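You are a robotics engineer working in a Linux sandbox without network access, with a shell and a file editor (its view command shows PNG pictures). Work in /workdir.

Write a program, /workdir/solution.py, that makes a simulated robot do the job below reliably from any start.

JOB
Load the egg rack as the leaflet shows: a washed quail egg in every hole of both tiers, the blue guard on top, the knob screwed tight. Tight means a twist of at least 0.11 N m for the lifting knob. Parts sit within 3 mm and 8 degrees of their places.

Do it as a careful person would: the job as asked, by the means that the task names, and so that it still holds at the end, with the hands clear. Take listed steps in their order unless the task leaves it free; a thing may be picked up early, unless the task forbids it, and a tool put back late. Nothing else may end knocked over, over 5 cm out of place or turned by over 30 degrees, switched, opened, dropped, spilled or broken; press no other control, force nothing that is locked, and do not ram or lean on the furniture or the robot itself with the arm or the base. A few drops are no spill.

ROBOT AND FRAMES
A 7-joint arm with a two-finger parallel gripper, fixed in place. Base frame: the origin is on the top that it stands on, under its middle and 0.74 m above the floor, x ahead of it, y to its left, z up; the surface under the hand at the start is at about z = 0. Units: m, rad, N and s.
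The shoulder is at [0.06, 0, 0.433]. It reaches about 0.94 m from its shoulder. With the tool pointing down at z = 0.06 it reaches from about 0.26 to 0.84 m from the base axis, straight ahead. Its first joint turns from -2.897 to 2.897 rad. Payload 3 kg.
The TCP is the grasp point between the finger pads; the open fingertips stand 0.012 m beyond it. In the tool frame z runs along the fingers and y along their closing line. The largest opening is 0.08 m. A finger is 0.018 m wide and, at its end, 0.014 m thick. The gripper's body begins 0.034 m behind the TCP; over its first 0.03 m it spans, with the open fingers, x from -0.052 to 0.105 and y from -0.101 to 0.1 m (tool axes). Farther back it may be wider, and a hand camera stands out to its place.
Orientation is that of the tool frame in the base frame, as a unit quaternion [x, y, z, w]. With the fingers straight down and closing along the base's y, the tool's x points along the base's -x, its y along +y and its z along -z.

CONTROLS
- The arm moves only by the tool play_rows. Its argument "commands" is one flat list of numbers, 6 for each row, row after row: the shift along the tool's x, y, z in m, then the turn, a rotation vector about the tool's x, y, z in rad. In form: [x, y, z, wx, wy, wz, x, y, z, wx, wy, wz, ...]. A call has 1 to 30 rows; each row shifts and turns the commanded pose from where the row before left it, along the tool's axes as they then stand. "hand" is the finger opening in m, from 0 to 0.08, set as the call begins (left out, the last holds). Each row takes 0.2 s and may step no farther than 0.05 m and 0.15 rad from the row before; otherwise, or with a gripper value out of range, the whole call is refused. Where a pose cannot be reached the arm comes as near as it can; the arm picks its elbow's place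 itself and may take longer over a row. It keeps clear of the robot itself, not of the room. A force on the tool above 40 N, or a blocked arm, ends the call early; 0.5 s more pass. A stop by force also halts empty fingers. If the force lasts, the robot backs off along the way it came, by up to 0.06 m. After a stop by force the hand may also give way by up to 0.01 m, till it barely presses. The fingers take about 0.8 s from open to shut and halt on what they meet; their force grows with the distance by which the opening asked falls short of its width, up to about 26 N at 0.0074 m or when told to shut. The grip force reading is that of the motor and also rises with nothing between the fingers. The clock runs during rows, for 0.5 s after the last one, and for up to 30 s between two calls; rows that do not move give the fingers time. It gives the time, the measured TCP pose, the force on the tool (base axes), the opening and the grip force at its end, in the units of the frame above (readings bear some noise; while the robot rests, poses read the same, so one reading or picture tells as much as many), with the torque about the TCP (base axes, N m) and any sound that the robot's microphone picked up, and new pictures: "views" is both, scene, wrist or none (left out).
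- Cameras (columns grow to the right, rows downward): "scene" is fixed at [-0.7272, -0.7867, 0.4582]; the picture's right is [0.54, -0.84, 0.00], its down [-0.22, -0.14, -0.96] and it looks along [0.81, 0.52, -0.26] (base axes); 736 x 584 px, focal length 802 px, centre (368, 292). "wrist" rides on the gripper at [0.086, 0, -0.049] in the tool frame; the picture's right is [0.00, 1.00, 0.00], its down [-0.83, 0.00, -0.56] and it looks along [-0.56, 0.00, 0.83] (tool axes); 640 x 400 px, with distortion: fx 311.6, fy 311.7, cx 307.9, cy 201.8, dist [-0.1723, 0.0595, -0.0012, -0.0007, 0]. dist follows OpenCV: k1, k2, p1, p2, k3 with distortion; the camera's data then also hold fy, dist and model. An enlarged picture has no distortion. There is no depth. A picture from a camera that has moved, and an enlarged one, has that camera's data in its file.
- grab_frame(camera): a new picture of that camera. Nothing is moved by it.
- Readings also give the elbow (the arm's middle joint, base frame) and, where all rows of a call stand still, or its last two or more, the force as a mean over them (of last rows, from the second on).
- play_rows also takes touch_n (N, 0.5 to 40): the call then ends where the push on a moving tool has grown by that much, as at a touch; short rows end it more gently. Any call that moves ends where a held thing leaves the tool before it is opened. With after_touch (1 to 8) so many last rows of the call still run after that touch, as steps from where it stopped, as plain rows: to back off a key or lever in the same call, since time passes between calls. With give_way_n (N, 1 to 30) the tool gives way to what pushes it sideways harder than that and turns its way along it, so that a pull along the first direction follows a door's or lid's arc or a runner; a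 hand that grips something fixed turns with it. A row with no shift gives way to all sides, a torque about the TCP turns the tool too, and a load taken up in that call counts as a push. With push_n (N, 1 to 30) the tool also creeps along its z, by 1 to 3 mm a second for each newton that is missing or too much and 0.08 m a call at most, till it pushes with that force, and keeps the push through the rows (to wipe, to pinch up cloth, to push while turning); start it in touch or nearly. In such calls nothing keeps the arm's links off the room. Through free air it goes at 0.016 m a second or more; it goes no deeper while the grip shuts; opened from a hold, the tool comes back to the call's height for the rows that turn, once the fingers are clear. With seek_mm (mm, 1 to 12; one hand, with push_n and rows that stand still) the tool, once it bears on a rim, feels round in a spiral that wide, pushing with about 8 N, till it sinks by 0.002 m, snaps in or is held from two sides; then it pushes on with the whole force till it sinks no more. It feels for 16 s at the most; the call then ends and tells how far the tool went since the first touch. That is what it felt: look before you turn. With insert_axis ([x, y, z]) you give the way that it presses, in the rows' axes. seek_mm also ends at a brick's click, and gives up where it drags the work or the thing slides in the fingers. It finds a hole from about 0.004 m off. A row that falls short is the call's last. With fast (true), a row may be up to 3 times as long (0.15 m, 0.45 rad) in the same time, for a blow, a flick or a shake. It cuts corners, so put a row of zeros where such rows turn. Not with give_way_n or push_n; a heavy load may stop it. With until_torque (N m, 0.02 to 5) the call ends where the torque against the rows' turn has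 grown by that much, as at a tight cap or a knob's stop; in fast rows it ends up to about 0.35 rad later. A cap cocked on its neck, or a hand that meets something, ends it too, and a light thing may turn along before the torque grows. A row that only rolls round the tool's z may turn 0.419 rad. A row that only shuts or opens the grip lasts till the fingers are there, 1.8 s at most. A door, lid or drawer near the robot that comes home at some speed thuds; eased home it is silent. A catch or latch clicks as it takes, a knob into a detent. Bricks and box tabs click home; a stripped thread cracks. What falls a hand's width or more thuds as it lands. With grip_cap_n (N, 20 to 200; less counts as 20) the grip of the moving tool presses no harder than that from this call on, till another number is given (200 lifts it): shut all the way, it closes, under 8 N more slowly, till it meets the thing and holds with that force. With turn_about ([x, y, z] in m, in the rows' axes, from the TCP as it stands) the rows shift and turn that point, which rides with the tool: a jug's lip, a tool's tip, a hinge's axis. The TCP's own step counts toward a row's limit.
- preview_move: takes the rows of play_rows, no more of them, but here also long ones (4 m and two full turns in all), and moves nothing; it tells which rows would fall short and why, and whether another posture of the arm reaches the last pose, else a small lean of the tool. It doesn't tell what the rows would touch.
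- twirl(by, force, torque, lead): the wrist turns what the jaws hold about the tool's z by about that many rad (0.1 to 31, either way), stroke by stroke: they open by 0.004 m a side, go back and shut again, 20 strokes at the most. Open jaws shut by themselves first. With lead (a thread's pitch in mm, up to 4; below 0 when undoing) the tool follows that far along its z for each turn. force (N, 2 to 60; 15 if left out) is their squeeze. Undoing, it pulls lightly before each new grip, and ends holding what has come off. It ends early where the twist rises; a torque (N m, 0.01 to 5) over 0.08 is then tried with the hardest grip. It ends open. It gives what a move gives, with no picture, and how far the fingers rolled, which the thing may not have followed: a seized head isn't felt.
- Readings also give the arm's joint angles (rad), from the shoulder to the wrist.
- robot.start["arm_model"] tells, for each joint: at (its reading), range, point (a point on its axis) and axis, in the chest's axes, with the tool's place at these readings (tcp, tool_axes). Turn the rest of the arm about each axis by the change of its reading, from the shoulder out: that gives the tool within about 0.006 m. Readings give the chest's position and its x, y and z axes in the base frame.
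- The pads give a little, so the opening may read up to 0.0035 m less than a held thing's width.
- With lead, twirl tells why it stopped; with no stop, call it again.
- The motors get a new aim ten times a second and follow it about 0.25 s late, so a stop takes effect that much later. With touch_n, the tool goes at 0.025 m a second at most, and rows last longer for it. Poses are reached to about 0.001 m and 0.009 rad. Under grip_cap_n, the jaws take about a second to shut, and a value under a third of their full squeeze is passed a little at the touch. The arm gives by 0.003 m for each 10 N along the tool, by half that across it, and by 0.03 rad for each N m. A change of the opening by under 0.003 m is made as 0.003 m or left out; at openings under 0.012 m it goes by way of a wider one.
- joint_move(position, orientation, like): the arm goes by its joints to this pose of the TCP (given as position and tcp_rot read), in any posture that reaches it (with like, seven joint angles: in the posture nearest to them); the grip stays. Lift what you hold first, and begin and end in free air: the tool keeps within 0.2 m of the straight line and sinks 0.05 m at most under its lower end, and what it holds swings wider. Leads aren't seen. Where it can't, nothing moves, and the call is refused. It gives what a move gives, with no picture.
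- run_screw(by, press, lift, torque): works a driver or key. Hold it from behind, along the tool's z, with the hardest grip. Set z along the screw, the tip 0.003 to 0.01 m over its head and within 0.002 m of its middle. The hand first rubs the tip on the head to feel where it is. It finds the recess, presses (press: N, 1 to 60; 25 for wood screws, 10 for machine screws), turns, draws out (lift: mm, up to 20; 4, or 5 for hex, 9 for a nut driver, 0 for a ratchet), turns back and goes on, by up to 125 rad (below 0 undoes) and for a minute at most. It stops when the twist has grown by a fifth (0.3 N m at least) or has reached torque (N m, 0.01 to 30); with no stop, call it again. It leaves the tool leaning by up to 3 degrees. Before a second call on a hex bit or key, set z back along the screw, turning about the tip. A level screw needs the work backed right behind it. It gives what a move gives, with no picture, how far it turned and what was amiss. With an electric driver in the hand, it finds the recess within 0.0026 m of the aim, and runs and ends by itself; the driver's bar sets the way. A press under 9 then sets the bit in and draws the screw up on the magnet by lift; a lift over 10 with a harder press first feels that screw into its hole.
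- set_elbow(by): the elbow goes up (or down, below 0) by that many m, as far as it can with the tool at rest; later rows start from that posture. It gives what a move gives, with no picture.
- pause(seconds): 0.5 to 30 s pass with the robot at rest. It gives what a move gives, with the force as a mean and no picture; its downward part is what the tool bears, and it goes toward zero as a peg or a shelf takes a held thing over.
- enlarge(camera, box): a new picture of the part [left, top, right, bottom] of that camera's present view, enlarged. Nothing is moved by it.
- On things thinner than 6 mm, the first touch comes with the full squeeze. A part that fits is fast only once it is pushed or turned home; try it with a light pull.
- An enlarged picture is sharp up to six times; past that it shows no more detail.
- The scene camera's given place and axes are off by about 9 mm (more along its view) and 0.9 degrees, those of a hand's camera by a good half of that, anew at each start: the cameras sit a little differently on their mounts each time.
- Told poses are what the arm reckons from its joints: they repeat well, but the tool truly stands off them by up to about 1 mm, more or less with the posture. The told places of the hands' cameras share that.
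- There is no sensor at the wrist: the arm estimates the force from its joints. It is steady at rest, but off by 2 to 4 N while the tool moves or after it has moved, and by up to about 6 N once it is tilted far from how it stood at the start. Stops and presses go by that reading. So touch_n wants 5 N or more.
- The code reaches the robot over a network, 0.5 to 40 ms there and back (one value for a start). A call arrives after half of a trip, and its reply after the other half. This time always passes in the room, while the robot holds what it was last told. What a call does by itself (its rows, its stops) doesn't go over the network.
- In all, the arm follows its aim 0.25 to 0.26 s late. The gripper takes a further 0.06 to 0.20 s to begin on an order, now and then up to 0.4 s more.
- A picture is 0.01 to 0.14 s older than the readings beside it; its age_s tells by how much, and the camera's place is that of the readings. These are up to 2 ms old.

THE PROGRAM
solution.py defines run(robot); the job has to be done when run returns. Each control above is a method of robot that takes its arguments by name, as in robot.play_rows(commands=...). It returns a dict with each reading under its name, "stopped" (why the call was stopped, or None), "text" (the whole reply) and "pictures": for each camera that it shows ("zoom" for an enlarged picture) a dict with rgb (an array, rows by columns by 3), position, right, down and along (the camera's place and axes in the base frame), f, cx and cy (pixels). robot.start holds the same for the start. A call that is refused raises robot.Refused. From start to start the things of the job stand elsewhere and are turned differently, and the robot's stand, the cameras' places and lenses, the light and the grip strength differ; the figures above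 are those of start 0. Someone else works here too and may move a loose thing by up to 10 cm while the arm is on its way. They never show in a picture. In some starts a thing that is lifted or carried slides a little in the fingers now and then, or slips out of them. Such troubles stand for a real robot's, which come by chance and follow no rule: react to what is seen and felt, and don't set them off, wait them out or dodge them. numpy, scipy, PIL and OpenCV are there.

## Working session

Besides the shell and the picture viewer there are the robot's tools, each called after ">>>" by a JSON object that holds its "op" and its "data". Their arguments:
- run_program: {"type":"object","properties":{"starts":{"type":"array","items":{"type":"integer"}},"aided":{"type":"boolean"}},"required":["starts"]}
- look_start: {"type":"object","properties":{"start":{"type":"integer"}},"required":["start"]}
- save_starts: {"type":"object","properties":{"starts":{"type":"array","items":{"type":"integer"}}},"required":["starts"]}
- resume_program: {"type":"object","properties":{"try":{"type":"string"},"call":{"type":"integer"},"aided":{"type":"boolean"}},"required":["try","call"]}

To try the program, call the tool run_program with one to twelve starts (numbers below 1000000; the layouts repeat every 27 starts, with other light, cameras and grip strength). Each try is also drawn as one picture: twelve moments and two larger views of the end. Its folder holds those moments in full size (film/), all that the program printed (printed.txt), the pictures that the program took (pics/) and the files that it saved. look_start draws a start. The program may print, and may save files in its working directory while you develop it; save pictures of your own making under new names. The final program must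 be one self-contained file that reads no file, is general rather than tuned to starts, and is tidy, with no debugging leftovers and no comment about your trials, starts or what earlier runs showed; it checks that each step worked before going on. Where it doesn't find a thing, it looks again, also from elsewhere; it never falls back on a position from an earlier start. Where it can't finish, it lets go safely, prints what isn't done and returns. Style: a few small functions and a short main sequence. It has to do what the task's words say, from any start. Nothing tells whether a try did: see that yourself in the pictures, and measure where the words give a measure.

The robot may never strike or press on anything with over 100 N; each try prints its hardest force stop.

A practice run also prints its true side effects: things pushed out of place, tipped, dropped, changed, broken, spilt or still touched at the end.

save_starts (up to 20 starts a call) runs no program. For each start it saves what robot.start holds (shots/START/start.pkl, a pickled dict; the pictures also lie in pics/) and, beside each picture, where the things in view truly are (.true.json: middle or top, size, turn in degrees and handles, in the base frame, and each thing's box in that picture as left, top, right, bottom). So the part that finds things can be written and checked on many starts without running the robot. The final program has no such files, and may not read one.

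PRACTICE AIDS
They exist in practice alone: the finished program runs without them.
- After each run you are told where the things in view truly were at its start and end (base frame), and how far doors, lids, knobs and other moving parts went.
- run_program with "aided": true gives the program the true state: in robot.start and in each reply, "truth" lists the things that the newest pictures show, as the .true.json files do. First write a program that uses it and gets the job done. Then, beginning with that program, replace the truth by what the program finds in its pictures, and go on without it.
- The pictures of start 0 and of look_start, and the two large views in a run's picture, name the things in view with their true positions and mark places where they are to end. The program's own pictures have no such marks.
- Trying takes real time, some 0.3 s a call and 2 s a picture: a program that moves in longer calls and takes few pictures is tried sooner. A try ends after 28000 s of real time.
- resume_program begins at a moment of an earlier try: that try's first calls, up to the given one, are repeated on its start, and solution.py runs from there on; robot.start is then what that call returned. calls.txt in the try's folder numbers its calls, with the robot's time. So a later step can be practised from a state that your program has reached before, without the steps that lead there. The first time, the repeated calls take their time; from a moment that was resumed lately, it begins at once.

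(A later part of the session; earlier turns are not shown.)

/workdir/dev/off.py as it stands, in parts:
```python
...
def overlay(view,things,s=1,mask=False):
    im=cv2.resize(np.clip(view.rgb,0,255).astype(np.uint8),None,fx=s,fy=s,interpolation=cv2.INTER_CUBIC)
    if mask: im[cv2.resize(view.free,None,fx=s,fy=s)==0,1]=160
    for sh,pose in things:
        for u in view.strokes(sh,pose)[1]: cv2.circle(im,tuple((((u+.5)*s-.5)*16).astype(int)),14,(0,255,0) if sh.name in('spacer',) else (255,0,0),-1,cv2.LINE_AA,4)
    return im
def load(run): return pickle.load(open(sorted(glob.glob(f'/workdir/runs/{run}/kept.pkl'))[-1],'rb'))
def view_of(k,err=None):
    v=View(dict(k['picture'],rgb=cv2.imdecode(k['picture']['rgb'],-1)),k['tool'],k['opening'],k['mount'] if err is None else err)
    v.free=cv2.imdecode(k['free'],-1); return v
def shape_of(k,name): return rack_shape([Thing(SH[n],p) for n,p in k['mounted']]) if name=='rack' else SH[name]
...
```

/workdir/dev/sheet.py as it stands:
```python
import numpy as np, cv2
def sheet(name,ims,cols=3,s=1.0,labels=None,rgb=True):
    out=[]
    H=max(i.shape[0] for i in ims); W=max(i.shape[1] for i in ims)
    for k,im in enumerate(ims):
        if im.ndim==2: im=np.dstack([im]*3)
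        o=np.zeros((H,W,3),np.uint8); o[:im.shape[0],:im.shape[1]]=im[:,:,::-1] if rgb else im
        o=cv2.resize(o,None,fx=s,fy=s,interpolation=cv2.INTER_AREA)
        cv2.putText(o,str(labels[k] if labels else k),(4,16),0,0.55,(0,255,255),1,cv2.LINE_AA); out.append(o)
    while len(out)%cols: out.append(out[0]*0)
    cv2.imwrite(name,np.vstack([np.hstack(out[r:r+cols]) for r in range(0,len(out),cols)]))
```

```bash
cd /workdir && for s in 70 57 3; do echo "== $s"; grep -n -E "TOSSED|TROUBLE|rescue|ways up|sight (knob|spacer)|set down|held|stock (knob|spacer)|gripped" runs/023_start$s/log.txt | cut -d: -f2- | cut -c1-130 | awk '/TOSSED/{n++} n>=1' | grep -v "can't find" | head -60; done
```

```text
== 70
119 TOSSED knob 0.05 40 (138.9 -374.2 60.0 y90.0 t40.0)
129 stock spacer (97.9 -396.8 10.0 y0.0 t0.0) pic 26,27,28
129 stock knob (118.3 -364.2 10.0 y0.0 t0.0) pic 26,27,28
134   ways up 0.35 0.74 0.54 0.36
134 sight knob (125.0 -353.0 20.4 y-118.4 t70.5) match 0.74 moved 13.06 pic 29
134 TROUBLE the knob lies another way than was thought
137 rescue knob 0.50 (0.0 0.0 0.0 y-118.4 t20.0) -5.50 [-1.89 0.47 0.34 2.48 0.03 0.53 -2.67]
142   ways up 0.37 0.73 0.56 0.40
142 sight knob (125.1 -353.7 20.4 y-119.2 t70.5) match 0.77 moved 0.77 pic 31
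146   gripped 32.90 [2.20 -0.40 0.30]
152 set down (138.2 -375.4 11.0 y60.0 t5.5) [-0.10 -0.49 0.01] [1.00 -0.40 1.90]
159   ways up 0.81 0.39 0.44 0.47
159 sight knob (138.9 -374.7 10.0 y60.0 t0.0) match 0.85 moved 0.50 pic 32
163   gripped 32.80 [0.40 -0.40 0.30]
171 held knob shift [0.45 -0.08 0.07] turn [-0.00 0.49 0.00] match 0.66 width 32.80 pic 34
177 TOSSED knob 0.09 45 (138.9 -374.2 100.0 y60.0 t45.0)
187 stock spacer (78.1 -401.3 10.0 y0.0 t0.0) pic 35,36,37
187 stock knob (93.8 -442.2 10.0 y0.0 t0.0) pic 35,36,37
192   ways up 0.43 0.83 0.48 0.62
192 sight knob (90.6 -465.0 20.4 y99.2 t70.5) match 0.83 moved 23.06 pic 38
192 TROUBLE the knob lies another way than was thought
195 rescue knob 0.60 (0.0 0.0 0.0 y99.2 t20.0) -5.50 [-2.37 0.62 0.59 2.43 -2.29 0.21 1.77]
201   ways up 0.41 0.74 0.68 0.51
201 sight knob (90.6 -465.0 20.4 y98.6 t70.5) match 0.79 moved 0.02 pic 40
205   gripped 32.80 [-0.10 -1.00 0.70]
211 set down (125.1 -361.7 11.0 y160.0 t5.6) [-0.53 0.39 0.44] [0.20 -0.70 3.90]
218   ways up 0.79 0.44 0.53 0.50
218 sight knob (124.2 -360.3 10.0 y160.0 t0.0) match 0.83 moved 0.98 pic 41
222   gripped 32.90 [1.10 -0.90 0.30]
230 held knob shift [0.16 -0.03 0.03] turn [0.00 0.49 -0.00] match 0.71 width 32.90 pic 43
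235 TOSSED knob 0.18 0 (141.1 -402.4 190.0 y30.0 t0.0)
244 stock spacer (78.4 -401.3 10.0 y0.0 t0.0) pic 44,45,46
244 stock knob (140.9 -401.2 10.0 y0.0 t0.0) pic 44,45,46
249   ways up 0.78 0.46 0.44 0.50
249 sight knob (140.5 -401.6 10.0 y0.0 t0.0) match 0.82 moved 0.59 pic 47
253   gripped 32.90 [0.80 -0.30 0.90]
261 held knob shift [-0.37 0.00 0.02] turn [0.00 0.55 -0.00] match 0.76 width 32.90 pic 49
266 set down (128.1 -417.6 10.0 y-160.0 t0.0) [0.11 -0.44 0.12] [-0.10 -1.90 0.00]
273   ways up 0.82 0.51
273 sight spacer (78.7 -402.1 10.0 y0.0 t0.0) match 0.86 moved 0.80 pic 50
277   gripped 22.10 [-0.80 0.00 0.90]
285 held spacer shift [-0.00 0.03 0.22] turn [0.00 0.12 -0.00] match 0.80 width 22.10 pic 52
292 TOSSED spacer 0.04 -15 (121.5 -333.0 50.0 y-120.0 t15.0)
302 stock spacer (120.9 -331.4 10.0 y0.0 t0.0) pic 53,54,55
302 stock knob (128.4 -417.6 10.0 y0.0 t0.0) pic 53,54,55
306   ways up 0.44 0.79
306 sight spacer (118.0 -337.6 21.5 y60.9 t90.0) match 0.79 moved 6.77 pic 56
306 TROUBLE the spacer lies another way than was thought
309 rescue spacer 0.97 (0.0 0.0 0.0 y60.9 t20.0) -25.00 [-0.13 0.69 -0.68 2.60 2.50 0.11 -1.10]
317   ways up 0.44 0.82
317 sight spacer (118.0 -337.1 21.5 y60.9 t90.0) match 0.86 moved 0.45 pic 58
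321   gripped 22.10 [0.20 -1.40 0.50]
331 set down (120.3 -361.2 17.3 y0.2 t25.0) [-0.75 0.09 -1.45] [0.70 -0.10 1.10]
338   ways up 0.83 0.52
338 sight spacer (114.2 -364.2 10.0 y0.0 t0.0) match 0.87 moved 10.03 pic 59
342   gripped 21.40 [-0.10 -1.20 1.10]
350 held spacer shift [-0.00 -0.01 0.17] turn [0.00 0.07 -0.00] match 0.79 width 21.40 pic 61
356 TOSSED spacer 0.10 0 (123.7 -361.2 110.0 y-0.0 t0.0)
408 stock spacer (-300.5 -577.3 0.0 y0.0 t0.0) pic 70,71,72,73,74,75,76,77
408 stock knob (127.5 -417.0 10.0 y0.0 t0.0) pic 70,71,72,73,74,75,76,77
== 57
376 TOSSED knob 0.05 40 (717.6 304.9 60.0 y-30.0 t40.0)
386 stock spacer (732.3 377.6 10.0 y0.0 t0.0) pic 49,50,51
386 stock knob (716.5 319.3 10.0 y0.0 t0.0) pic 49,50,51
390   ways up 0.30 0.85 0.56 0.43
390 sight knob (737.6 306.9 20.4 y143.7 t70.5) match 0.85 moved 24.50 pic 52
390 TROUBLE the knob lies another way than was thought
393 rescue knob 0.32 (0.0 0.0 0.0 y143.7 t20.0) -5.50 [0.88 1.02 -0.42 1.53 0.04 0.54 1.27]
398   ways up 0.44 0.74 0.67 0.40
398 sight knob (736.7 306.9 20.4 y143.4 t70.5) match 0.78 moved 0.84 pic 54
402   gripped 32.50 [-1.20 -1.80 0.20]
408 set down (736.6 324.1 11.0 y80.1 t5.6) [0.66 0.37 0.79] [0.20 1.70 6.20]
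415   ways up 0.84 0.42 0.51 0.51
415 sight knob (737.7 324.4 10.0 y80.0 t0.0) match 0.88 moved 1.40 pic 55
419   gripped 32.80 [-0.70 -0.50 -0.70]
426 held knob shift [-0.15 -0.08 -0.26] turn [-0.00 0.32 0.00] match 0.81 width 32.80 pic 57
431 TOSSED knob 0.09 45 (736.9 325.5 100.0 y-30.0 t45.0)
441 stock spacer (732.6 377.6 10.0 y0.0 t0.0) pic 58,59,60
441 stock knob (706.0 368.4 10.0 y0.0 t0.0) pic 58,59,60
445   ways up 0.31 0.35 0.36 0.37
445 sight knob (721.2 374.8 40.0 y180.0 t0.0) match 0.37 moved 16.44 pic 61
445 TROUBLE the knob is not where it was
458 stock spacer (732.8 377.8 10.0 y0.0 t0.0) pic 63,64,65
458 stock knob (712.0 375.3 10.0 y0.0 t0.0) pic 63,64,65
463   ways up 0.29 0.32 0.35 0.39
463 sight knob (721.8 377.2 40.0 y180.0 t0.0) match 0.39 moved 9.97 pic 66
463 TROUBLE the knob is not where it was
492 stock spacer (732.2 377.4 10.0 y0.0 t0.0) pic 68,69,70,71,72,73,74,75
492 stock knob (1169.6 245.8 0.0 y0.0 t0.0) pic 68,69,70,71,72,73,74,75
492 TROUBLE there is no clear way to take the knob
534 stock spacer (732.2 377.7 10.0 y0.0 t0.0) pic 81,82,83,84,85,86,87,88
534 stock knob (705.9 374.3 10.0 y0.0 t0.0) pic 81,82,83,84,85,86,87,88
539   ways up 0.27 0.36 0.36 0.37
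539 sight knob (721.3 378.7 40.0 y180.0 t0.0) match 0.37 moved 16.03 pic 89
539 TROUBLE the knob is not where it was
580 stock spacer (732.4 377.4 10.0 y0.0 t0.0) pic 95,96,97,98,99,100,101,102
580 stock knob (710.1 373.8 10.0 y0.0 t0.0) pic 95,96,97,98,99,100,101,102
585   ways up 0.31 0.35 0.39 0.36
585 sight knob (734.3 376.9 27.0 y-179.9 t90.0) match 0.39 moved 24.32 pic 103
585 TROUBLE the knob is not where it was
598 stock spacer (732.8 376.9 10.0 y0.0 t0.0) pic 105,106,107
598 stock knob (708.2 373.8 10.0 y0.0 t0.0) pic 105,106,107
602   ways up 0.25 0.37 0.36 0.36
602 sight knob (736.6 376.5 20.4 y176.1 t70.5) match 0.37 moved 28.61 pic 108
602 TROUBLE the knob is not where it was
639 stock spacer (732.4 377.7 10.0 y0.0 t0.0) pic 118,119,120
643   ways up 0.82 0.52
643 sight spacer (732.9 377.8 10.0 y0.0 t0.0) match 0.86 moved 0.44 pic 121
647   gripped 22.10 [1.10 0.80 1.30]
655 held spacer shift [0.58 -0.10 0.58] turn [-0.00 0.06 0.00] match 0.80 width 22.10 pic 123
661 TOSSED spacer 0.04 -15 (754.9 386.1 50.0 y-120.0 t15.0)
671 stock spacer (762.6 367.6 10.0 y0.0 t0.0) pic 124,125,126
675   ways up 0.83 0.51
675 sight spacer (762.7 367.9 10.0 y0.0 t0.0) match 0.87 moved 0.27 pic 127
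679   gripped 21.30 [1.10 3.00 0.70]
687 held spacer shift [1.21 -0.22 -0.44] turn [-0.00 -0.11 0.00] match 0.79 width 21.30 pic 129
693 TOSSED spacer 0.10 0 (755.6 366.2 110.0 y180.0 t0.0)
703 stock spacer (809.6 395.8 10.0 y0.0 t0.0) pic 130,131,132
708   ways up 0.84 0.46
708 sight spacer (809.8 396.0 10.0 y0.0 t0.0) match 0.88 moved 0.28 pic 133
712   gripped 21.30 [-2.60 2.40 0.40]
== 3
319 TOSSED knob 0.05 40 (718.1 305.1 60.0 y-60.0 t40.0)
329 stock spacer (732.0 377.3 10.0 y0.0 t0.0) pic 38,39,40
329 stock knob (714.2 309.8 10.0 y0.0 t0.0) pic 38,39,40
333   ways up 0.38 0.76 0.39 0.41
333 sight knob (732.8 297.2 20.4 y111.4 t70.5) match 0.76 moved 22.50 pic 41
333 TROUBLE the knob lies another way than was thought
336 rescue knob 0.49 (0.0 0.0 0.0 y111.4 t20.0) -5.50 [0.80 1.15 -0.38 1.18 0.00 0.93 1.82]
341   ways up 0.40 0.65 0.60 0.42
341 sight knob (733.2 298.6 20.4 y111.8 t70.5) match 0.67 moved 1.46 pic 43
345   gripped 32.80 [0.60 0.80 0.30]
351 set down (717.6 323.7 11.0 y100.0 t5.3) [0.74 0.02 1.78] [1.60 -0.10 -0.90]
358   ways up 0.84 0.40 0.55 0.31
358 sight knob (718.3 324.4 10.0 y100.0 t0.0) match 0.89 moved 1.20 pic 44
362   gripped 32.80 [-0.30 -0.30 1.80]
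369 held knob shift [-0.07 -0.02 -0.74] turn [-0.00 -0.12 -0.00] match 0.77 width 32.80 pic 46
374 TOSSED knob 0.09 45 (718.1 305.1 100.0 y-30.0 t45.0)
384 stock spacer (732.0 377.5 10.0 y0.0 t0.0) pic 47,48,49
384 stock knob (707.4 362.8 10.0 y0.0 t0.0) pic 47,48,49
388   ways up 0.28 0.37 0.43 0.36
388 sight knob (732.7 376.8 27.0 y-174.2 t90.0) match 0.43 moved 28.96 pic 50
388 TROUBLE the knob is not where it was
429 stock spacer (731.8 377.5 10.0 y0.0 t0.0) pic 56,57,58,59,60,61,62,63
429 stock knob (706.3 370.4 10.0 y0.0 t0.0) pic 56,57,58,59,60,61,62,63
434   ways up 0.29 0.30 0.35 0.34
434 sight knob (722.4 366.3 27.0 y85.1 t90.0) match 0.35 moved 16.61 pic 64
434 TROUBLE the knob is not where it was
447 stock spacer (731.7 377.4 10.0 y0.0 t0.0) pic 66,67,68
447 stock knob (705.6 369.6 10.0 y0.0 t0.0) pic 66,67,68
451   ways up 0.26 0.33 0.27 0.22
451 sight knob (689.8 371.2 20.4 y-0.8 t70.5) match 0.33 moved 15.90 pic 69
451 TROUBLE the knob is not where it was
480 stock spacer (731.9 377.7 10.0 y0.0 t0.0) pic 71,72,73,74,75,76,77,78
480 stock knob (710.5 374.1 10.0 y0.0 t0.0) pic 71,72,73,74,75,76,77,78
485   ways up 0.28 0.34 0.37 0.36
485 sight knob (732.8 377.6 27.0 y-161.3 t90.0) match 0.37 moved 22.57 pic 79
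485 TROUBLE the knob is not where it was
527 stock spacer (731.6 377.4 10.0 y0.0 t0.0) pic 85,86,87,88,89,90,91,92
527 stock knob (706.2 374.2 10.0 y0.0 t0.0) pic 85,86,87,88,89,90,91,92
532   ways up 0.27 0.35 0.37 0.37
532 sight knob (719.8 377.6 40.0 y180.0 t0.0) match 0.37 moved 13.97 pic 93
532 TROUBLE the knob is not where it was
570 stock spacer (731.5 377.5 10.0 y0.0 t0.0) pic 103,104,105
570 stock knob (705.5 374.1 10.0 y0.0 t0.0) pic 103,104,105
574   ways up 0.23 0.37 0.35 0.32
574 sight knob (726.7 367.8 20.4 y100.9 t70.5) match 0.37 moved 22.14 pic 106
574 TROUBLE the knob is not where it was
587 stock spacer (731.8 377.0 10.0 y0.0 t0.0) pic 108,109,110
591   ways up 0.77 0.42
591 sight spacer (732.0 377.7 10.0 y0.0 t0.0) match 0.81 moved 0.65 pic 111
595 TROUBLE something is in the way of the fingers
608 stock spacer (732.1 378.3 10.0 y0.0 t0.0) pic 113,114,115
612   ways up 0.77 0.50
612 sight spacer (732.1 377.5 10.0 y0.0 t0.0) match 0.81 moved 0.84 pic 116
616   gripped 22.10 [2.20 -0.60 0.90]
624 held spacer shift [-0.55 -0.19 -0.61] turn [-0.00 -0.08 0.00] match 0.79 width 22.10 pic 118
630 TOSSED spacer 0.04 -15 (736.7 345.8 50.0 y-150.0 t15.0)
640 stock spacer (710.2 352.7 10.0 y0.0 t0.0) pic 119,120,121
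644   ways up 0.77 0.46
644 sight spacer (710.5 353.0 10.0 y0.0 t0.0) match 0.81 moved 0.45 pic 122
648   gripped 21.20 [0.90 1.30 -0.70]
```

```bash
cd /workdir && for s in 12 5 10; do echo "== $s"; grep -n -E "TOSSED|TROUBLE|rescue|sight (knob|spacer)|set down|stock (knob|spacer)" runs/023_start$s/log.txt | cut -d: -f2- | cut -c1-110 | awk '/TOSSED/{n++} n>=1' | uniq -f1 | head -48; done; cat dev/pics.py
```

```text
== 12
 95 TOSSED knob 0.05 40 (387.4 -5.6 60.0 y180.0 t40.0)
105 stock spacer (350.0 -71.3 10.0 y0.0 t0.0) pic 21,22,23
105 stock knob (387.5 -10.7 10.0 y0.0 t0.0) pic 21,22,23
109 sight knob (373.6 -10.6 20.4 y-8.3 t70.5) match 0.81 moved 13.87 pic 24
109 TROUBLE the knob lies another way than was thought
112 rescue knob 0.33 (0.0 0.0 0.0 y-8.3 t20.0) -5.50 [-0.09 0.40 0.03 2.56 0.03 0.53 -3.09]
117 sight knob (374.3 -10.7 20.4 y-7.8 t70.5) match 0.85 moved 0.72 pic 26
127 set down (345.2 31.1 11.0 y-160.0 t5.3) [0.12 0.66 0.87] [-1.40 -0.20 1.80]
134 sight knob (345.1 31.4 10.0 y-160.0 t0.0) match 0.85 moved 1.46 pic 27
150 TOSSED knob 0.09 45 (367.5 -7.4 100.0 y-90.0 t45.0)
160 TROUBLE can't find the knob
172 stock spacer (350.3 -71.2 10.0 y0.0 t0.0) pic 34,35,36
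172 stock knob (123.1 198.1 0.0 y0.0 t0.0) pic 34,35,36
172 TROUBLE there is no clear way to take the knob
200 stock spacer (160.0 -390.8 0.0 y0.0 t0.0) pic 38,39,40,41,42,43,44,45
200 stock knob (237.8 -393.0 0.0 y0.0 t0.0) pic 38,39,40,41,42,43,44,45
204 sight knob (227.6 -401.2 30.0 y180.0 t0.0) match 0.39 moved 13.03 pic 46
204 TROUBLE the knob is not where it was
218 TROUBLE can't find the knob
246 stock spacer (159.1 -391.3 0.0 y0.0 t0.0) pic 52,53,54,55,56,57,58,59
246 stock knob (240.3 -391.5 0.0 y0.0 t0.0) pic 52,53,54,55,56,57,58,59
250 sight knob (239.1 -401.2 17.0 y34.0 t90.0) match 0.36 moved 9.74 pic 60
250 TROUBLE the knob is not where it was
264 stock spacer (350.1 -71.9 10.0 y0.0 t0.0) pic 62,63,64
264 stock knob (127.8 196.0 0.0 y0.0 t0.0) pic 62,63,64
264 TROUBLE there is no clear way to take the knob
292 stock spacer (159.7 -391.5 0.0 y0.0 t0.0) pic 66,67,68,69,70,71,72,73
292 stock knob (237.1 -393.3 0.0 y0.0 t0.0) pic 66,67,68,69,70,71,72,73
296 sight knob (224.2 -382.1 10.4 y-82.4 t70.5) match 0.43 moved 17.04 pic 74
296 TROUBLE the knob is not where it was
310 TROUBLE can't find the knob
346 stock spacer (349.4 -71.7 10.0 y0.0 t0.0) pic 88,89,90
350 sight spacer (349.4 -71.4 10.0 y0.0 t0.0) match 0.88 moved 0.29 pic 91
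369 TOSSED spacer 0.04 -15 (385.6 14.4 50.0 y-30.0 t15.0)
379 stock spacer (411.2 4.4 10.0 y0.0 t0.0) pic 94,95,96
383 sight spacer (410.8 4.7 10.0 y0.0 t0.0) match 0.88 moved 0.56 pic 97
403 TOSSED spacer 0.10 0 (387.4 -5.6 110.0 y30.0 t0.0)
414 TROUBLE can't find the spacer
454 stock spacer (160.3 -390.2 0.0 y0.0 t0.0) pic 108,109,110,111,112,113,114,115
458 sight spacer (152.5 -381.6 11.5 y-56.9 t90.0) match 0.39 moved 11.65 pic 116
458 TROUBLE the spacer is not where it was
472 TROUBLE can't find the spacer
500 stock spacer (159.9 -391.0 0.0 y0.0 t0.0) pic 122,123,124,125,126,127,128,129
505 sight spacer (160.0 -388.7 0.0 y0.0 t0.0) match 0.41 moved 2.28 pic 130
505 TROUBLE the spacer is not where it was
518 TROUBLE can't find the spacer
546 stock spacer (160.5 -391.1 0.0 y0.0 t0.0) pic 136,137,138,139,140,141,142,143
550 sight spacer (155.9 -379.3 11.5 y-61.8 t90.0) match 0.39 moved 12.67 pic 144
== 5
 91 TOSSED knob 0.05 40 (116.6 -343.3 60.0 y30.0 t40.0)
101 stock spacer (125.4 -405.6 10.0 y0.0 t0.0) pic 21,22,23
101 stock knob (85.0 -362.6 10.0 y0.0 t0.0) pic 21,22,23
106 sight knob (83.0 -366.8 40.0 y180.0 t0.0) match 0.85 moved 4.64 pic 24
106 TROUBLE the knob lies another way than was thought
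109 rescue knob 1.57 (0.0 0.0 0.0 y160.0 t20.0) -115.00 [-2.52 0.57 0.61 2.80 -0.30 -0.12 -1.34]
113 sight knob (83.4 -366.7 40.0 y180.0 t0.0) match 0.88 moved 0.42 pic 26
122 set down (106.6 -319.7 36.9 y60.6 t64.8) [-0.93 0.64 -0.73] [-0.10 0.80 6.50]
129 sight knob (87.3 -329.0 20.4 y19.1 t70.5) match 0.77 moved 34.99 pic 27
129 TROUBLE the knob is not where it was
158 stock spacer (125.8 -405.3 10.0 y0.0 t0.0) pic 29,30,31,32,33,34,35,36
158 stock knob (107.2 -320.2 10.0 y0.0 t0.0) pic 29,30,31,32,33,34,35,36
163 sight knob (87.2 -328.9 20.4 y19.5 t70.5) match 0.72 moved 21.86 pic 37
163 TROUBLE the knob lies another way than was thought
166 rescue knob 0.98 (0.0 0.0 0.0 y19.5 t20.0) -5.50 [-0.29 0.53 -0.65 2.86 0.39 -0.04 1.52]
172 sight knob (87.4 -329.0 20.4 y19.6 t70.5) match 0.84 moved 0.19 pic 39
183 set down (115.1 -343.8 11.0 y20.0 t5.8) [-1.10 -0.67 0.49] [-0.90 0.70 4.70]
190 sight knob (115.0 -344.0 10.0 y20.0 t0.0) match 0.86 moved 1.75 pic 40
208 TOSSED knob 0.09 45 (116.6 -343.3 100.0 y30.0 t45.0)
218 stock spacer (125.9 -405.8 10.0 y0.0 t0.0) pic 43,44,45
218 stock knob (142.5 -390.5 10.0 y0.0 t0.0) pic 43,44,45
223 sight knob (136.3 -401.5 40.0 y180.0 t0.0) match 0.41 moved 12.60 pic 46
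223 TROUBLE the knob is not where it was
236 TROUBLE can't find the knob
265 stock spacer (125.6 -405.7 10.0 y0.0 t0.0) pic 52,53,54,55,56,57,58,59
265 stock knob (415.0 107.6 0.0 y0.0 t0.0) pic 52,53,54,55,56,57,58,59
270 sight knob (415.7 109.8 0.0 y0.0 t0.0) match 0.49 moved 2.28 pic 60
270 TROUBLE the knob is not where it was
285 stock spacer (125.2 -406.0 10.0 y0.0 t0.0) pic 62,63,64
285 stock knob (118.5 -118.7 0.0 y0.0 t0.0) pic 62,63,64
285 TROUBLE there is no clear way to take the knob
316 TROUBLE can't find the egg
328 stock spacer (125.6 -405.3 10.0 y0.0 t0.0) pic 75,76,77
328 stock knob (118.7 -118.8 0.0 y0.0 t0.0) pic 75,76,77
328 TROUBLE there is no clear way to take the knob
357 TROUBLE can't find the egg
370 TROUBLE can't find the knob
385 stock spacer (125.2 -405.2 10.0 y0.0 t0.0) pic 92,93,94
385 stock knob (134.9 -387.7 10.0 y0.0 t0.0) pic 92,93,94
390 sight knob (124.5 -406.8 27.0 y43.2 t90.0) match 0.42 moved 21.73 pic 95
390 TROUBLE the knob is not where it was
403 stock spacer (126.8 -405.7 10.0 y0.0 t0.0) pic 97,98,99
403 stock knob (141.3 -390.5 10.0 y0.0 t0.0) pic 97,98,99
408 sight knob (134.9 -398.8 40.0 y180.0 t0.0) match 0.41 moved 10.48 pic 100
408 TROUBLE the knob is not where it was
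421 stock spacer (125.7 -405.8 10.0 y0.0 t0.0) pic 102,103,104
431 sight spacer (125.8 -406.3 10.0 y0.0 t0.0) match 0.89 moved 0.58 pic 105
450 TOSSED spacer 0.04 -15 (95.3 -412.2 50.0 y-120.0 t15.0)
== 10
 85 TOSSED knob 0.05 40 (342.6 -222.0 60.0 y150.0 t40.0)
 95 stock spacer (406.8 -219.0 10.0 y0.0 t0.0) pic 21,22,23
 95 stock knob (372.0 -210.8 10.0 y0.0 t0.0) pic 21,22,23
100 sight knob (370.7 -220.8 40.0 y180.0 t0.0) match 0.83 moved 10.03 pic 24
100 TROUBLE the knob lies another way than was thought
103 rescue knob 1.29 (0.0 0.0 0.0 y-20.0 t20.0) -115.00 [-0.53 0.47 -0.04 2.41 -0.10 0.60 -3.27]
108 sight knob (370.7 -220.9 40.0 y180.0 t0.0) match 0.76 moved 0.09 pic 26
118 set down (348.0 -253.7 36.9 y-19.6 t64.8) [0.24 -1.21 -0.27] [1.30 1.00 4.70]
125 sight knob (353.4 -276.3 20.4 y115.3 t70.5) match 0.82 moved 36.51 pic 27
125 TROUBLE the knob is not where it was
159 stock spacer (158.6 -584.4 0.0 y0.0 t0.0) pic 29,30,31,32,33,34,35,36
159 stock knob (344.6 -253.2 10.0 y0.0 t0.0) pic 29,30,31,32,33,34,35,36
163 sight knob (353.3 -275.9 20.4 y115.1 t70.5) match 0.81 moved 24.30 pic 37
163 TROUBLE the knob lies another way than was thought
166 rescue knob 0.99 (0.0 0.0 0.0 y115.1 t20.0) -5.50 [-2.27 1.10 1.10 2.74 -2.23 1.00 1.81]
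172 sight knob (353.5 -275.9 20.4 y115.9 t70.5) match 0.81 moved 0.22 pic 39
183 set down (363.7 -204.8 11.0 y80.0 t5.6) [-0.27 0.43 0.14] [1.80 -0.40 2.90]
190 sight knob (363.6 -203.8 10.0 y80.0 t0.0) match 0.84 moved 0.60 pic 40
206 TOSSED knob 0.09 45 (362.6 -223.3 100.0 y120.0 t45.0)
216 stock spacer (403.9 -220.0 10.0 y0.0 t0.0) pic 43,44,45
216 stock knob (379.4 -238.7 10.0 y0.0 t0.0) pic 43,44,45
221 sight knob (378.9 -251.4 40.0 y180.0 t0.0) match 0.84 moved 12.73 pic 46
221 TROUBLE the knob lies another way than was thought
224 rescue knob 1.43 (0.0 0.0 0.0 y-160.0 t20.0) -115.00 [-1.60 0.61 0.76 2.70 0.51 -0.14 -1.81]
230 sight knob (378.8 -251.1 40.0 y180.0 t0.0) match 0.76 moved 0.26 pic 48
240 set down (330.9 -212.4 36.8 y79.7 t65.1) [0.59 0.18 -0.56] [1.70 0.10 1.80]
247 sight knob (341.3 -230.3 20.4 y119.8 t70.5) match 0.77 moved 34.35 pic 49
247 TROUBLE the knob is not where it was
276 stock spacer (159.0 -585.1 0.0 y0.0 t0.0) pic 51,52,53,54,55,56,57,58
276 stock knob (332.0 -212.9 10.0 y0.0 t0.0) pic 51,52,53,54,55,56,57,58
280 sight knob (341.0 -230.1 20.4 y119.8 t70.5) match 0.80 moved 19.39 pic 59
280 TROUBLE the knob lies another way than was thought
283 rescue knob 0.92 (0.0 0.0 0.0 y119.8 t20.0) -5.50 [0.59 0.65 -0.76 2.66 2.57 0.24 -1.54]
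289 sight knob (340.3 -229.6 20.4 y118.7 t70.5) match 0.81 moved 0.83 pic 61
300 set down (342.9 -223.4 11.0 y100.0 t5.7) [0.06 -0.60 1.00] [2.70 0.00 3.20]
307 sight knob (342.8 -224.9 10.0 y100.0 t0.0) match 0.88 moved 2.91 pic 62
322 TOSSED knob 0.18 0 (341.3 -241.9 190.0 y-60.0 t0.0)
331 stock spacer (404.0 -220.2 10.0 y0.0 t0.0) pic 65,66,67
331 stock knob (342.2 -241.3 10.0 y0.0 t0.0) pic 65,66,67
336 sight knob (342.3 -241.6 10.0 y0.0 t0.0) match 0.85 moved 0.34 pic 68
351 set down (341.3 -241.9 10.0 y-60.0 t0.0) [-0.58 -0.68 -0.00] [-1.10 -0.10 2.00]
358 sight spacer (403.5 -220.2 10.0 y0.0 t0.0) match 0.75 moved 0.47 pic 71
379 TOSSED spacer 0.04 -15 (365.3 -183.4 50.0 y-120.0 t15.0)
390 stock spacer (374.1 -151.8 10.0 y0.0 t0.0) pic 74,75,76
390 stock knob (341.0 -241.4 10.0 y0.0 t0.0) pic 74,75,76
395 sight spacer (371.6 -159.0 21.5 y71.9 t90.0) match 0.80 moved 7.65 pic 77
395 TROUBLE the spacer lies another way than was thought
398 rescue spacer 2.38 (0.0 0.0 0.0 y-108.1 t35.0) 35.00 [0.95 0.74 -0.83 2.71 -0.04 0.20 -1.03]
exec(open('/workdir/dev/off.py').read())
# pics.py run i,j,k [cols] [scale]
K=load(sys.argv[1])['kept']; idx=[int(i) for i in sys.argv[2].split(',')]
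sheet('/workdir/v/a.png',[overlay(view_of(K[i]),[(shape_of(K[i],n),p) for n,p in K[i]['marks']]) for i in idx],int(sys.argv[3]) if len(sys.argv)>3 else 3,float(sys.argv[4]) if len(sys.argv)>4 else 1,idx)
```

```bash
cd /workdir && cat > dev/multi.py <<'EOF'
exec(open('/workdir/dev/off.py').read())
# multi.py cols scale run:i,j ...
ims,labels=[],[]
for a in sys.argv[3:]:
    r,idx=a.split(':'); K=load(r)['kept']
    for i in map(int,idx.split(',')):
        im=overlay(view_of(K[i]),[(shape_of(K[i],n),p) for n,p in K[i]['marks'] if n in('knob','spacer')] if 'M' in __import__('os').environ else [])
        s=min(640/im.shape[1],400/im.shape[0]); im=cv2.resize(im,None,fx=s,fy=s,interpolation=cv2.INTER_AREA); c=np.zeros((400,640,3),np.uint8); c[:im.shape[0],:im.shape[1]]=im
        ims.append(c); labels.append(r[-4:]+':%d'%i)
sheet('/workdir/v/a.png',ims,int(sys.argv[1]),float(sys.argv[2]),labels)
EOF
python3 dev/multi.py 3 1 023_start3:47,50 023_start12:30,98 023_start5:43,46 023_start70:62,70 023_start57:58
```

```text
(no output)
```

View /workdir/v/a.png

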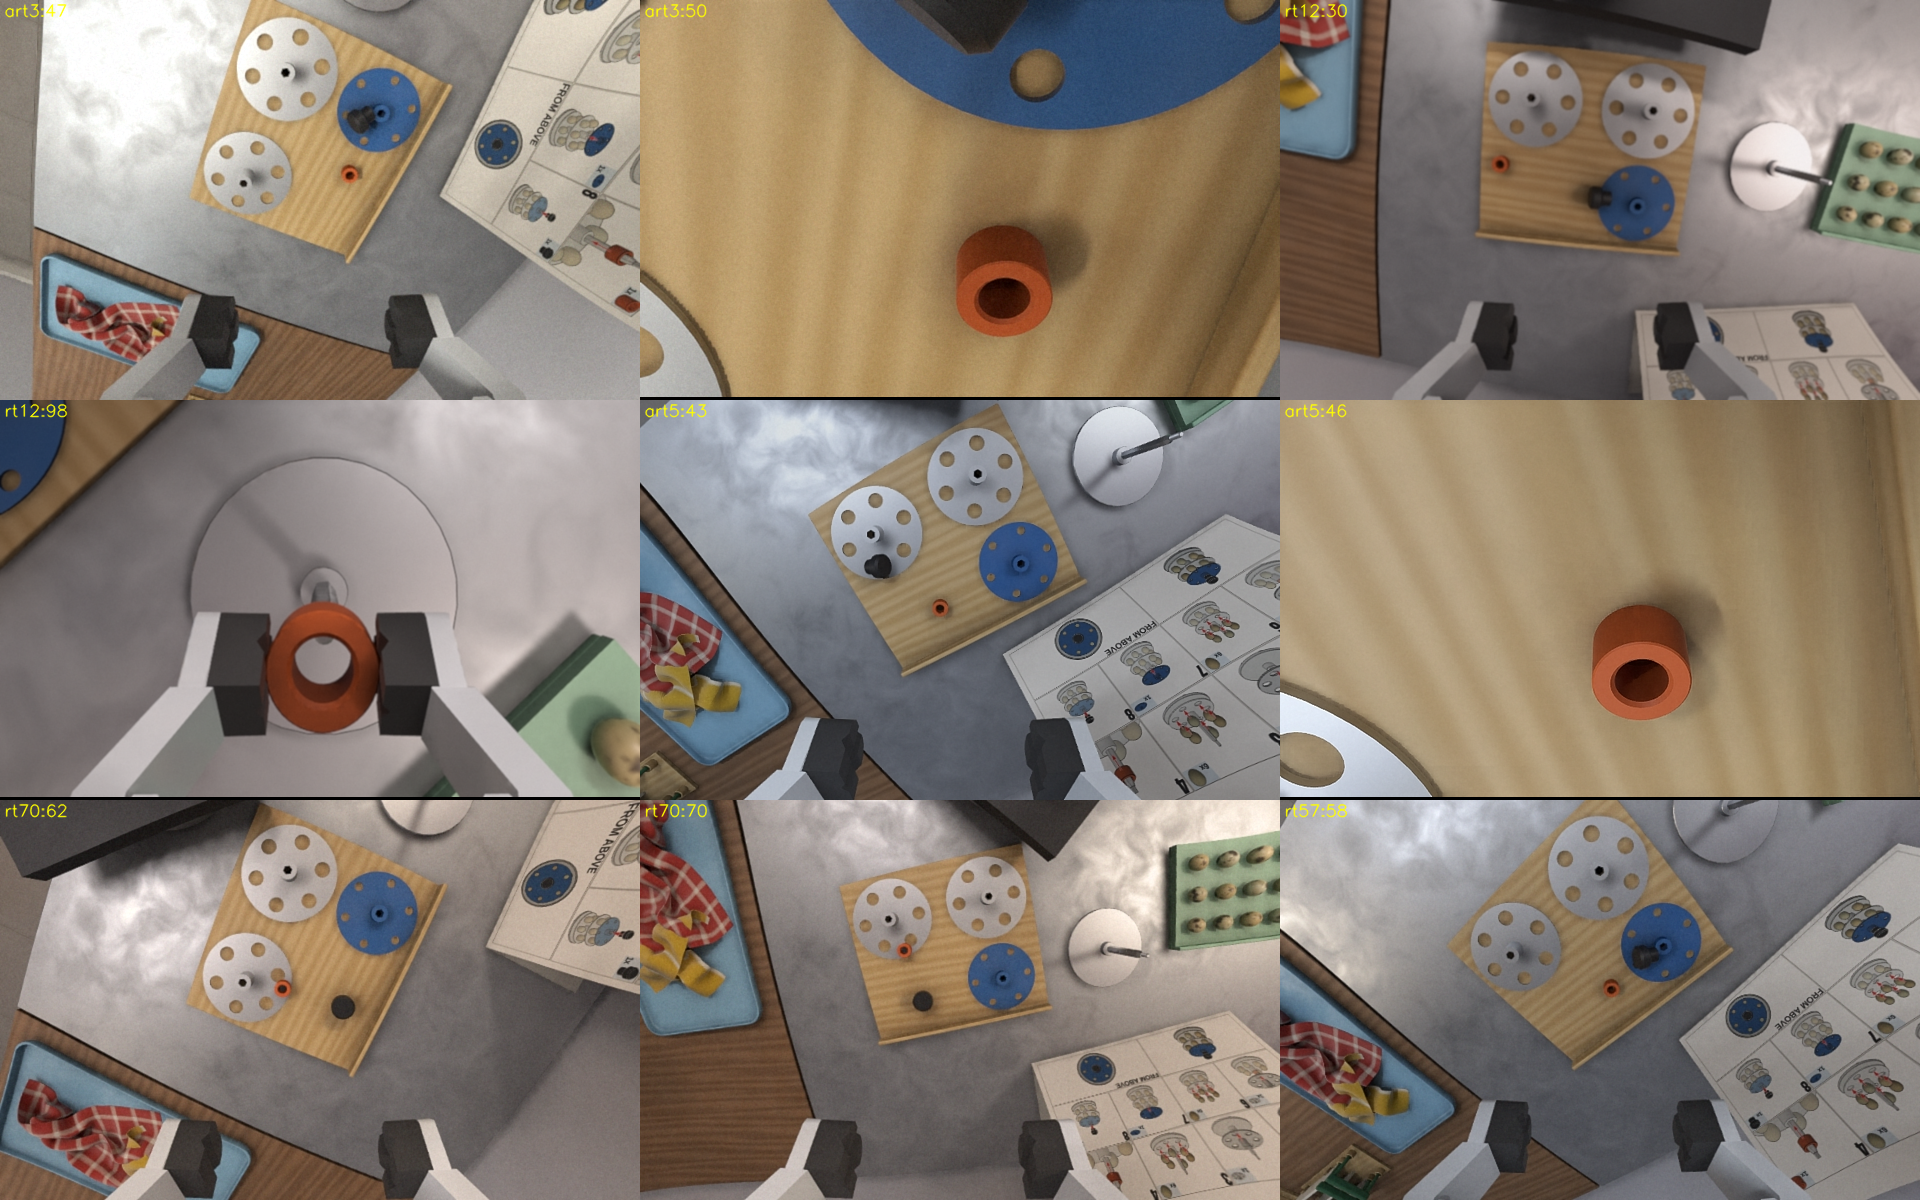

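```bash
cd /workdir && grep -h "NOTE" runs/0[12]*/log.txt | sed 's/^ *[0-9]* NOTE //; s/\[[-0-9. ]*\]$//; s/row [0-9]*/row N/; s/[0-9.]\+/#/g' | cut -c1-140 | sort | uniq -c | sort -rn | head -20; grep -B3 -E "left the|slipped|leaves|no longer" runs/0[12]*/log.txt | cut -c1-200 | head -60
```

```text
    303 joint_move ['stops so far: #'] 
    200 play_rows ["stopped in row N: touch 
     72 twirl ['fingers rolled: #', 'strokes: #'] 
     36 twirl ['fingers rolled: #', 'strokes: #', 'stopped: the twist at the wrist rose to the torque asked for'] 
      5 twirl ['fingers rolled: #', 'strokes: #', 'stopped: the jaws are shut, and hold nothing'] 
      5 play_rows ['stopped in row N: the held thing left the tool 
      5 joint_move ['stops so far: #', "stopped: the arm was blocked (arm near the robot's body) 
      3 play_rows ['stops so far: #, the hardest at # N'] 
      2 play_rows ['the tool went since the first touch: [-#, -#, -#]', 'stopped in row N: it sank and bears again, or is held from two sides 
      2 play_rows ['heard: thud'] 
      1 twirl ['stops so far: #, the hardest at # N', 'stopped: the force on the tool passed its limit at # N (the readings are from after the stop)
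      1 twirl ['stops so far: #, the hardest at # N', 'fingers rolled: #', 'strokes: #'] 
      1 twirl ['stops so far: #, the hardest at # N', 'fingers rolled: #', 'strokes: #', 'stopped: the twist at the wrist rose to the torque asked f
      1 twirl ['fingers rolled: #', 'strokes: #', 'stopped: the grip shut on nothing'] 
      1 preview_move ["would fall short: row N, #, #, # (row #: the arm would meet the robot's body; short by # m and # rad; another posture of the 
      1 play_rows ['the tool went since the first touch: [#, #, #]'] 
      1 play_rows ['out of reach, approached as far as the arm can: row N (row #: joint # at its end (# is at the shoulder); short by # m and # rad)
      1 joint_move ['stops so far: #, the hardest at # N'] 
      1 joint_move ['heard: thud', 'stopped: the held thing left the tool 
runs/015_start0/log.txt- 70   search rack 0.66 (337.4 -100.8 0.0 y-5.6 t0.0)
runs/015_start0/log.txt- 70 sight rack (338.8 -101.3 0.0 y-5.6 t0.0) match 0.75 moved 0.05 pic 18
runs/015_start0/log.txt- 72   gripped 10.00 [0.90 -4.30 2.40]
runs/015_start0/log.txt: 74 NOTE play_rows ['stopped in row 3: the held thing left the tool [381.00 -100.30 115.40]
--
runs/021_start42/log.txt-426 sight tier (130.4 -204.7 10.0 y45.5 t0.0) match 0.92 moved 0.35 pic 79
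runs/021_start42/log.txt-429   at grasp [0.11 -0.31 -0.25] [-3.50 -1.90 4.10]
runs/021_start42/log.txt-430   gripped 20.20 [-2.60 -1.50 5.20]
runs/021_start42/log.txt:431 NOTE play_rows ['stopped in row 4: the held thing left the tool [130.90 -214.90 83.70]
runs/021_start42/log.txt:431 TROUBLE the arm was stopped: stopped in row 4: the held thing left the tool; the commanded pose is now the measured one
--
runs/021_start46/log.txt-340 sight tier (254.0 141.1 10.0 y29.0 t0.0) match 0.93 moved 0.18 pic 60
runs/021_start46/log.txt-343   at grasp [-0.01 0.03 0.25] [-1.10 -0.60 2.80]
runs/021_start46/log.txt-344   gripped 20.20 [-1.20 -0.80 5.20]
runs/021_start46/log.txt:345 NOTE play_rows ['stopped in row 6: the held thing left the tool [254.90 139.80 98.30]
runs/021_start46/log.txt:345 TROUBLE the arm was stopped: stopped in row 6: the held thing left the tool; the commanded pose is now the measured one
--
runs/022_start35/log.txt-763   at grasp [0.36 -0.09 0.90] [1.30 -1.10 0.20]
runs/022_start35/log.txt-764   gripped 32.50 [1.30 -1.10 0.30]
runs/022_start35/log.txt-765 place 0.55 [-1.83 -0.66 1.66 2.88 1.32 0.68 1.91]
runs/022_start35/log.txt:767 NOTE joint_move ['heard: thud', 'stopped: the held thing left the tool [289.10 -350.60 276.20]
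runs/022_start35/log.txt:767 TROUBLE the arm was stopped: the held thing left the tool; the commanded pose is now the measured one
--
runs/022_start57/log.txt-593 sight knob (660.2 222.8 10.0 y-120.0 t0.0) match 0.73 moved 0.26 pic 105
runs/022_start57/log.txt-596   at grasp [-0.07 0.39 0.00] [0.70 -0.30 0.60]
runs/022_start57/log.txt-597   gripped 32.80 [0.60 -0.50 0.70]
runs/022_start57/log.txt:598 NOTE play_rows ['stopped in row 4: the held thing left the tool [659.80 222.20 75.90]
runs/022_start57/log.txt:598 TROUBLE the arm was stopped: stopped in row 4: the held thing left the tool; the commanded pose is now the measured one
--
runs/023_start57/log.txt-140 sight knob (776.4 346.4 10.0 y-20.0 t0.0) match 0.88 moved 0.44 pic 23
runs/023_start57/log.txt-143   at grasp [0.27 -0.48 -1.08] [-2.40 0.50 0.20]
runs/023_start57/log.txt-144   gripped 32.80 [-1.90 0.40 -0.10]
runs/023_start57/log.txt:145 NOTE play_rows ['stopped in row 4: the held thing left the tool [774.30 346.30 78.80]
runs/023_start57/log.txt:145 TROUBLE the arm was stopped: stopped in row 4: the held thing left the tool; the commanded pose is now the measured one
```

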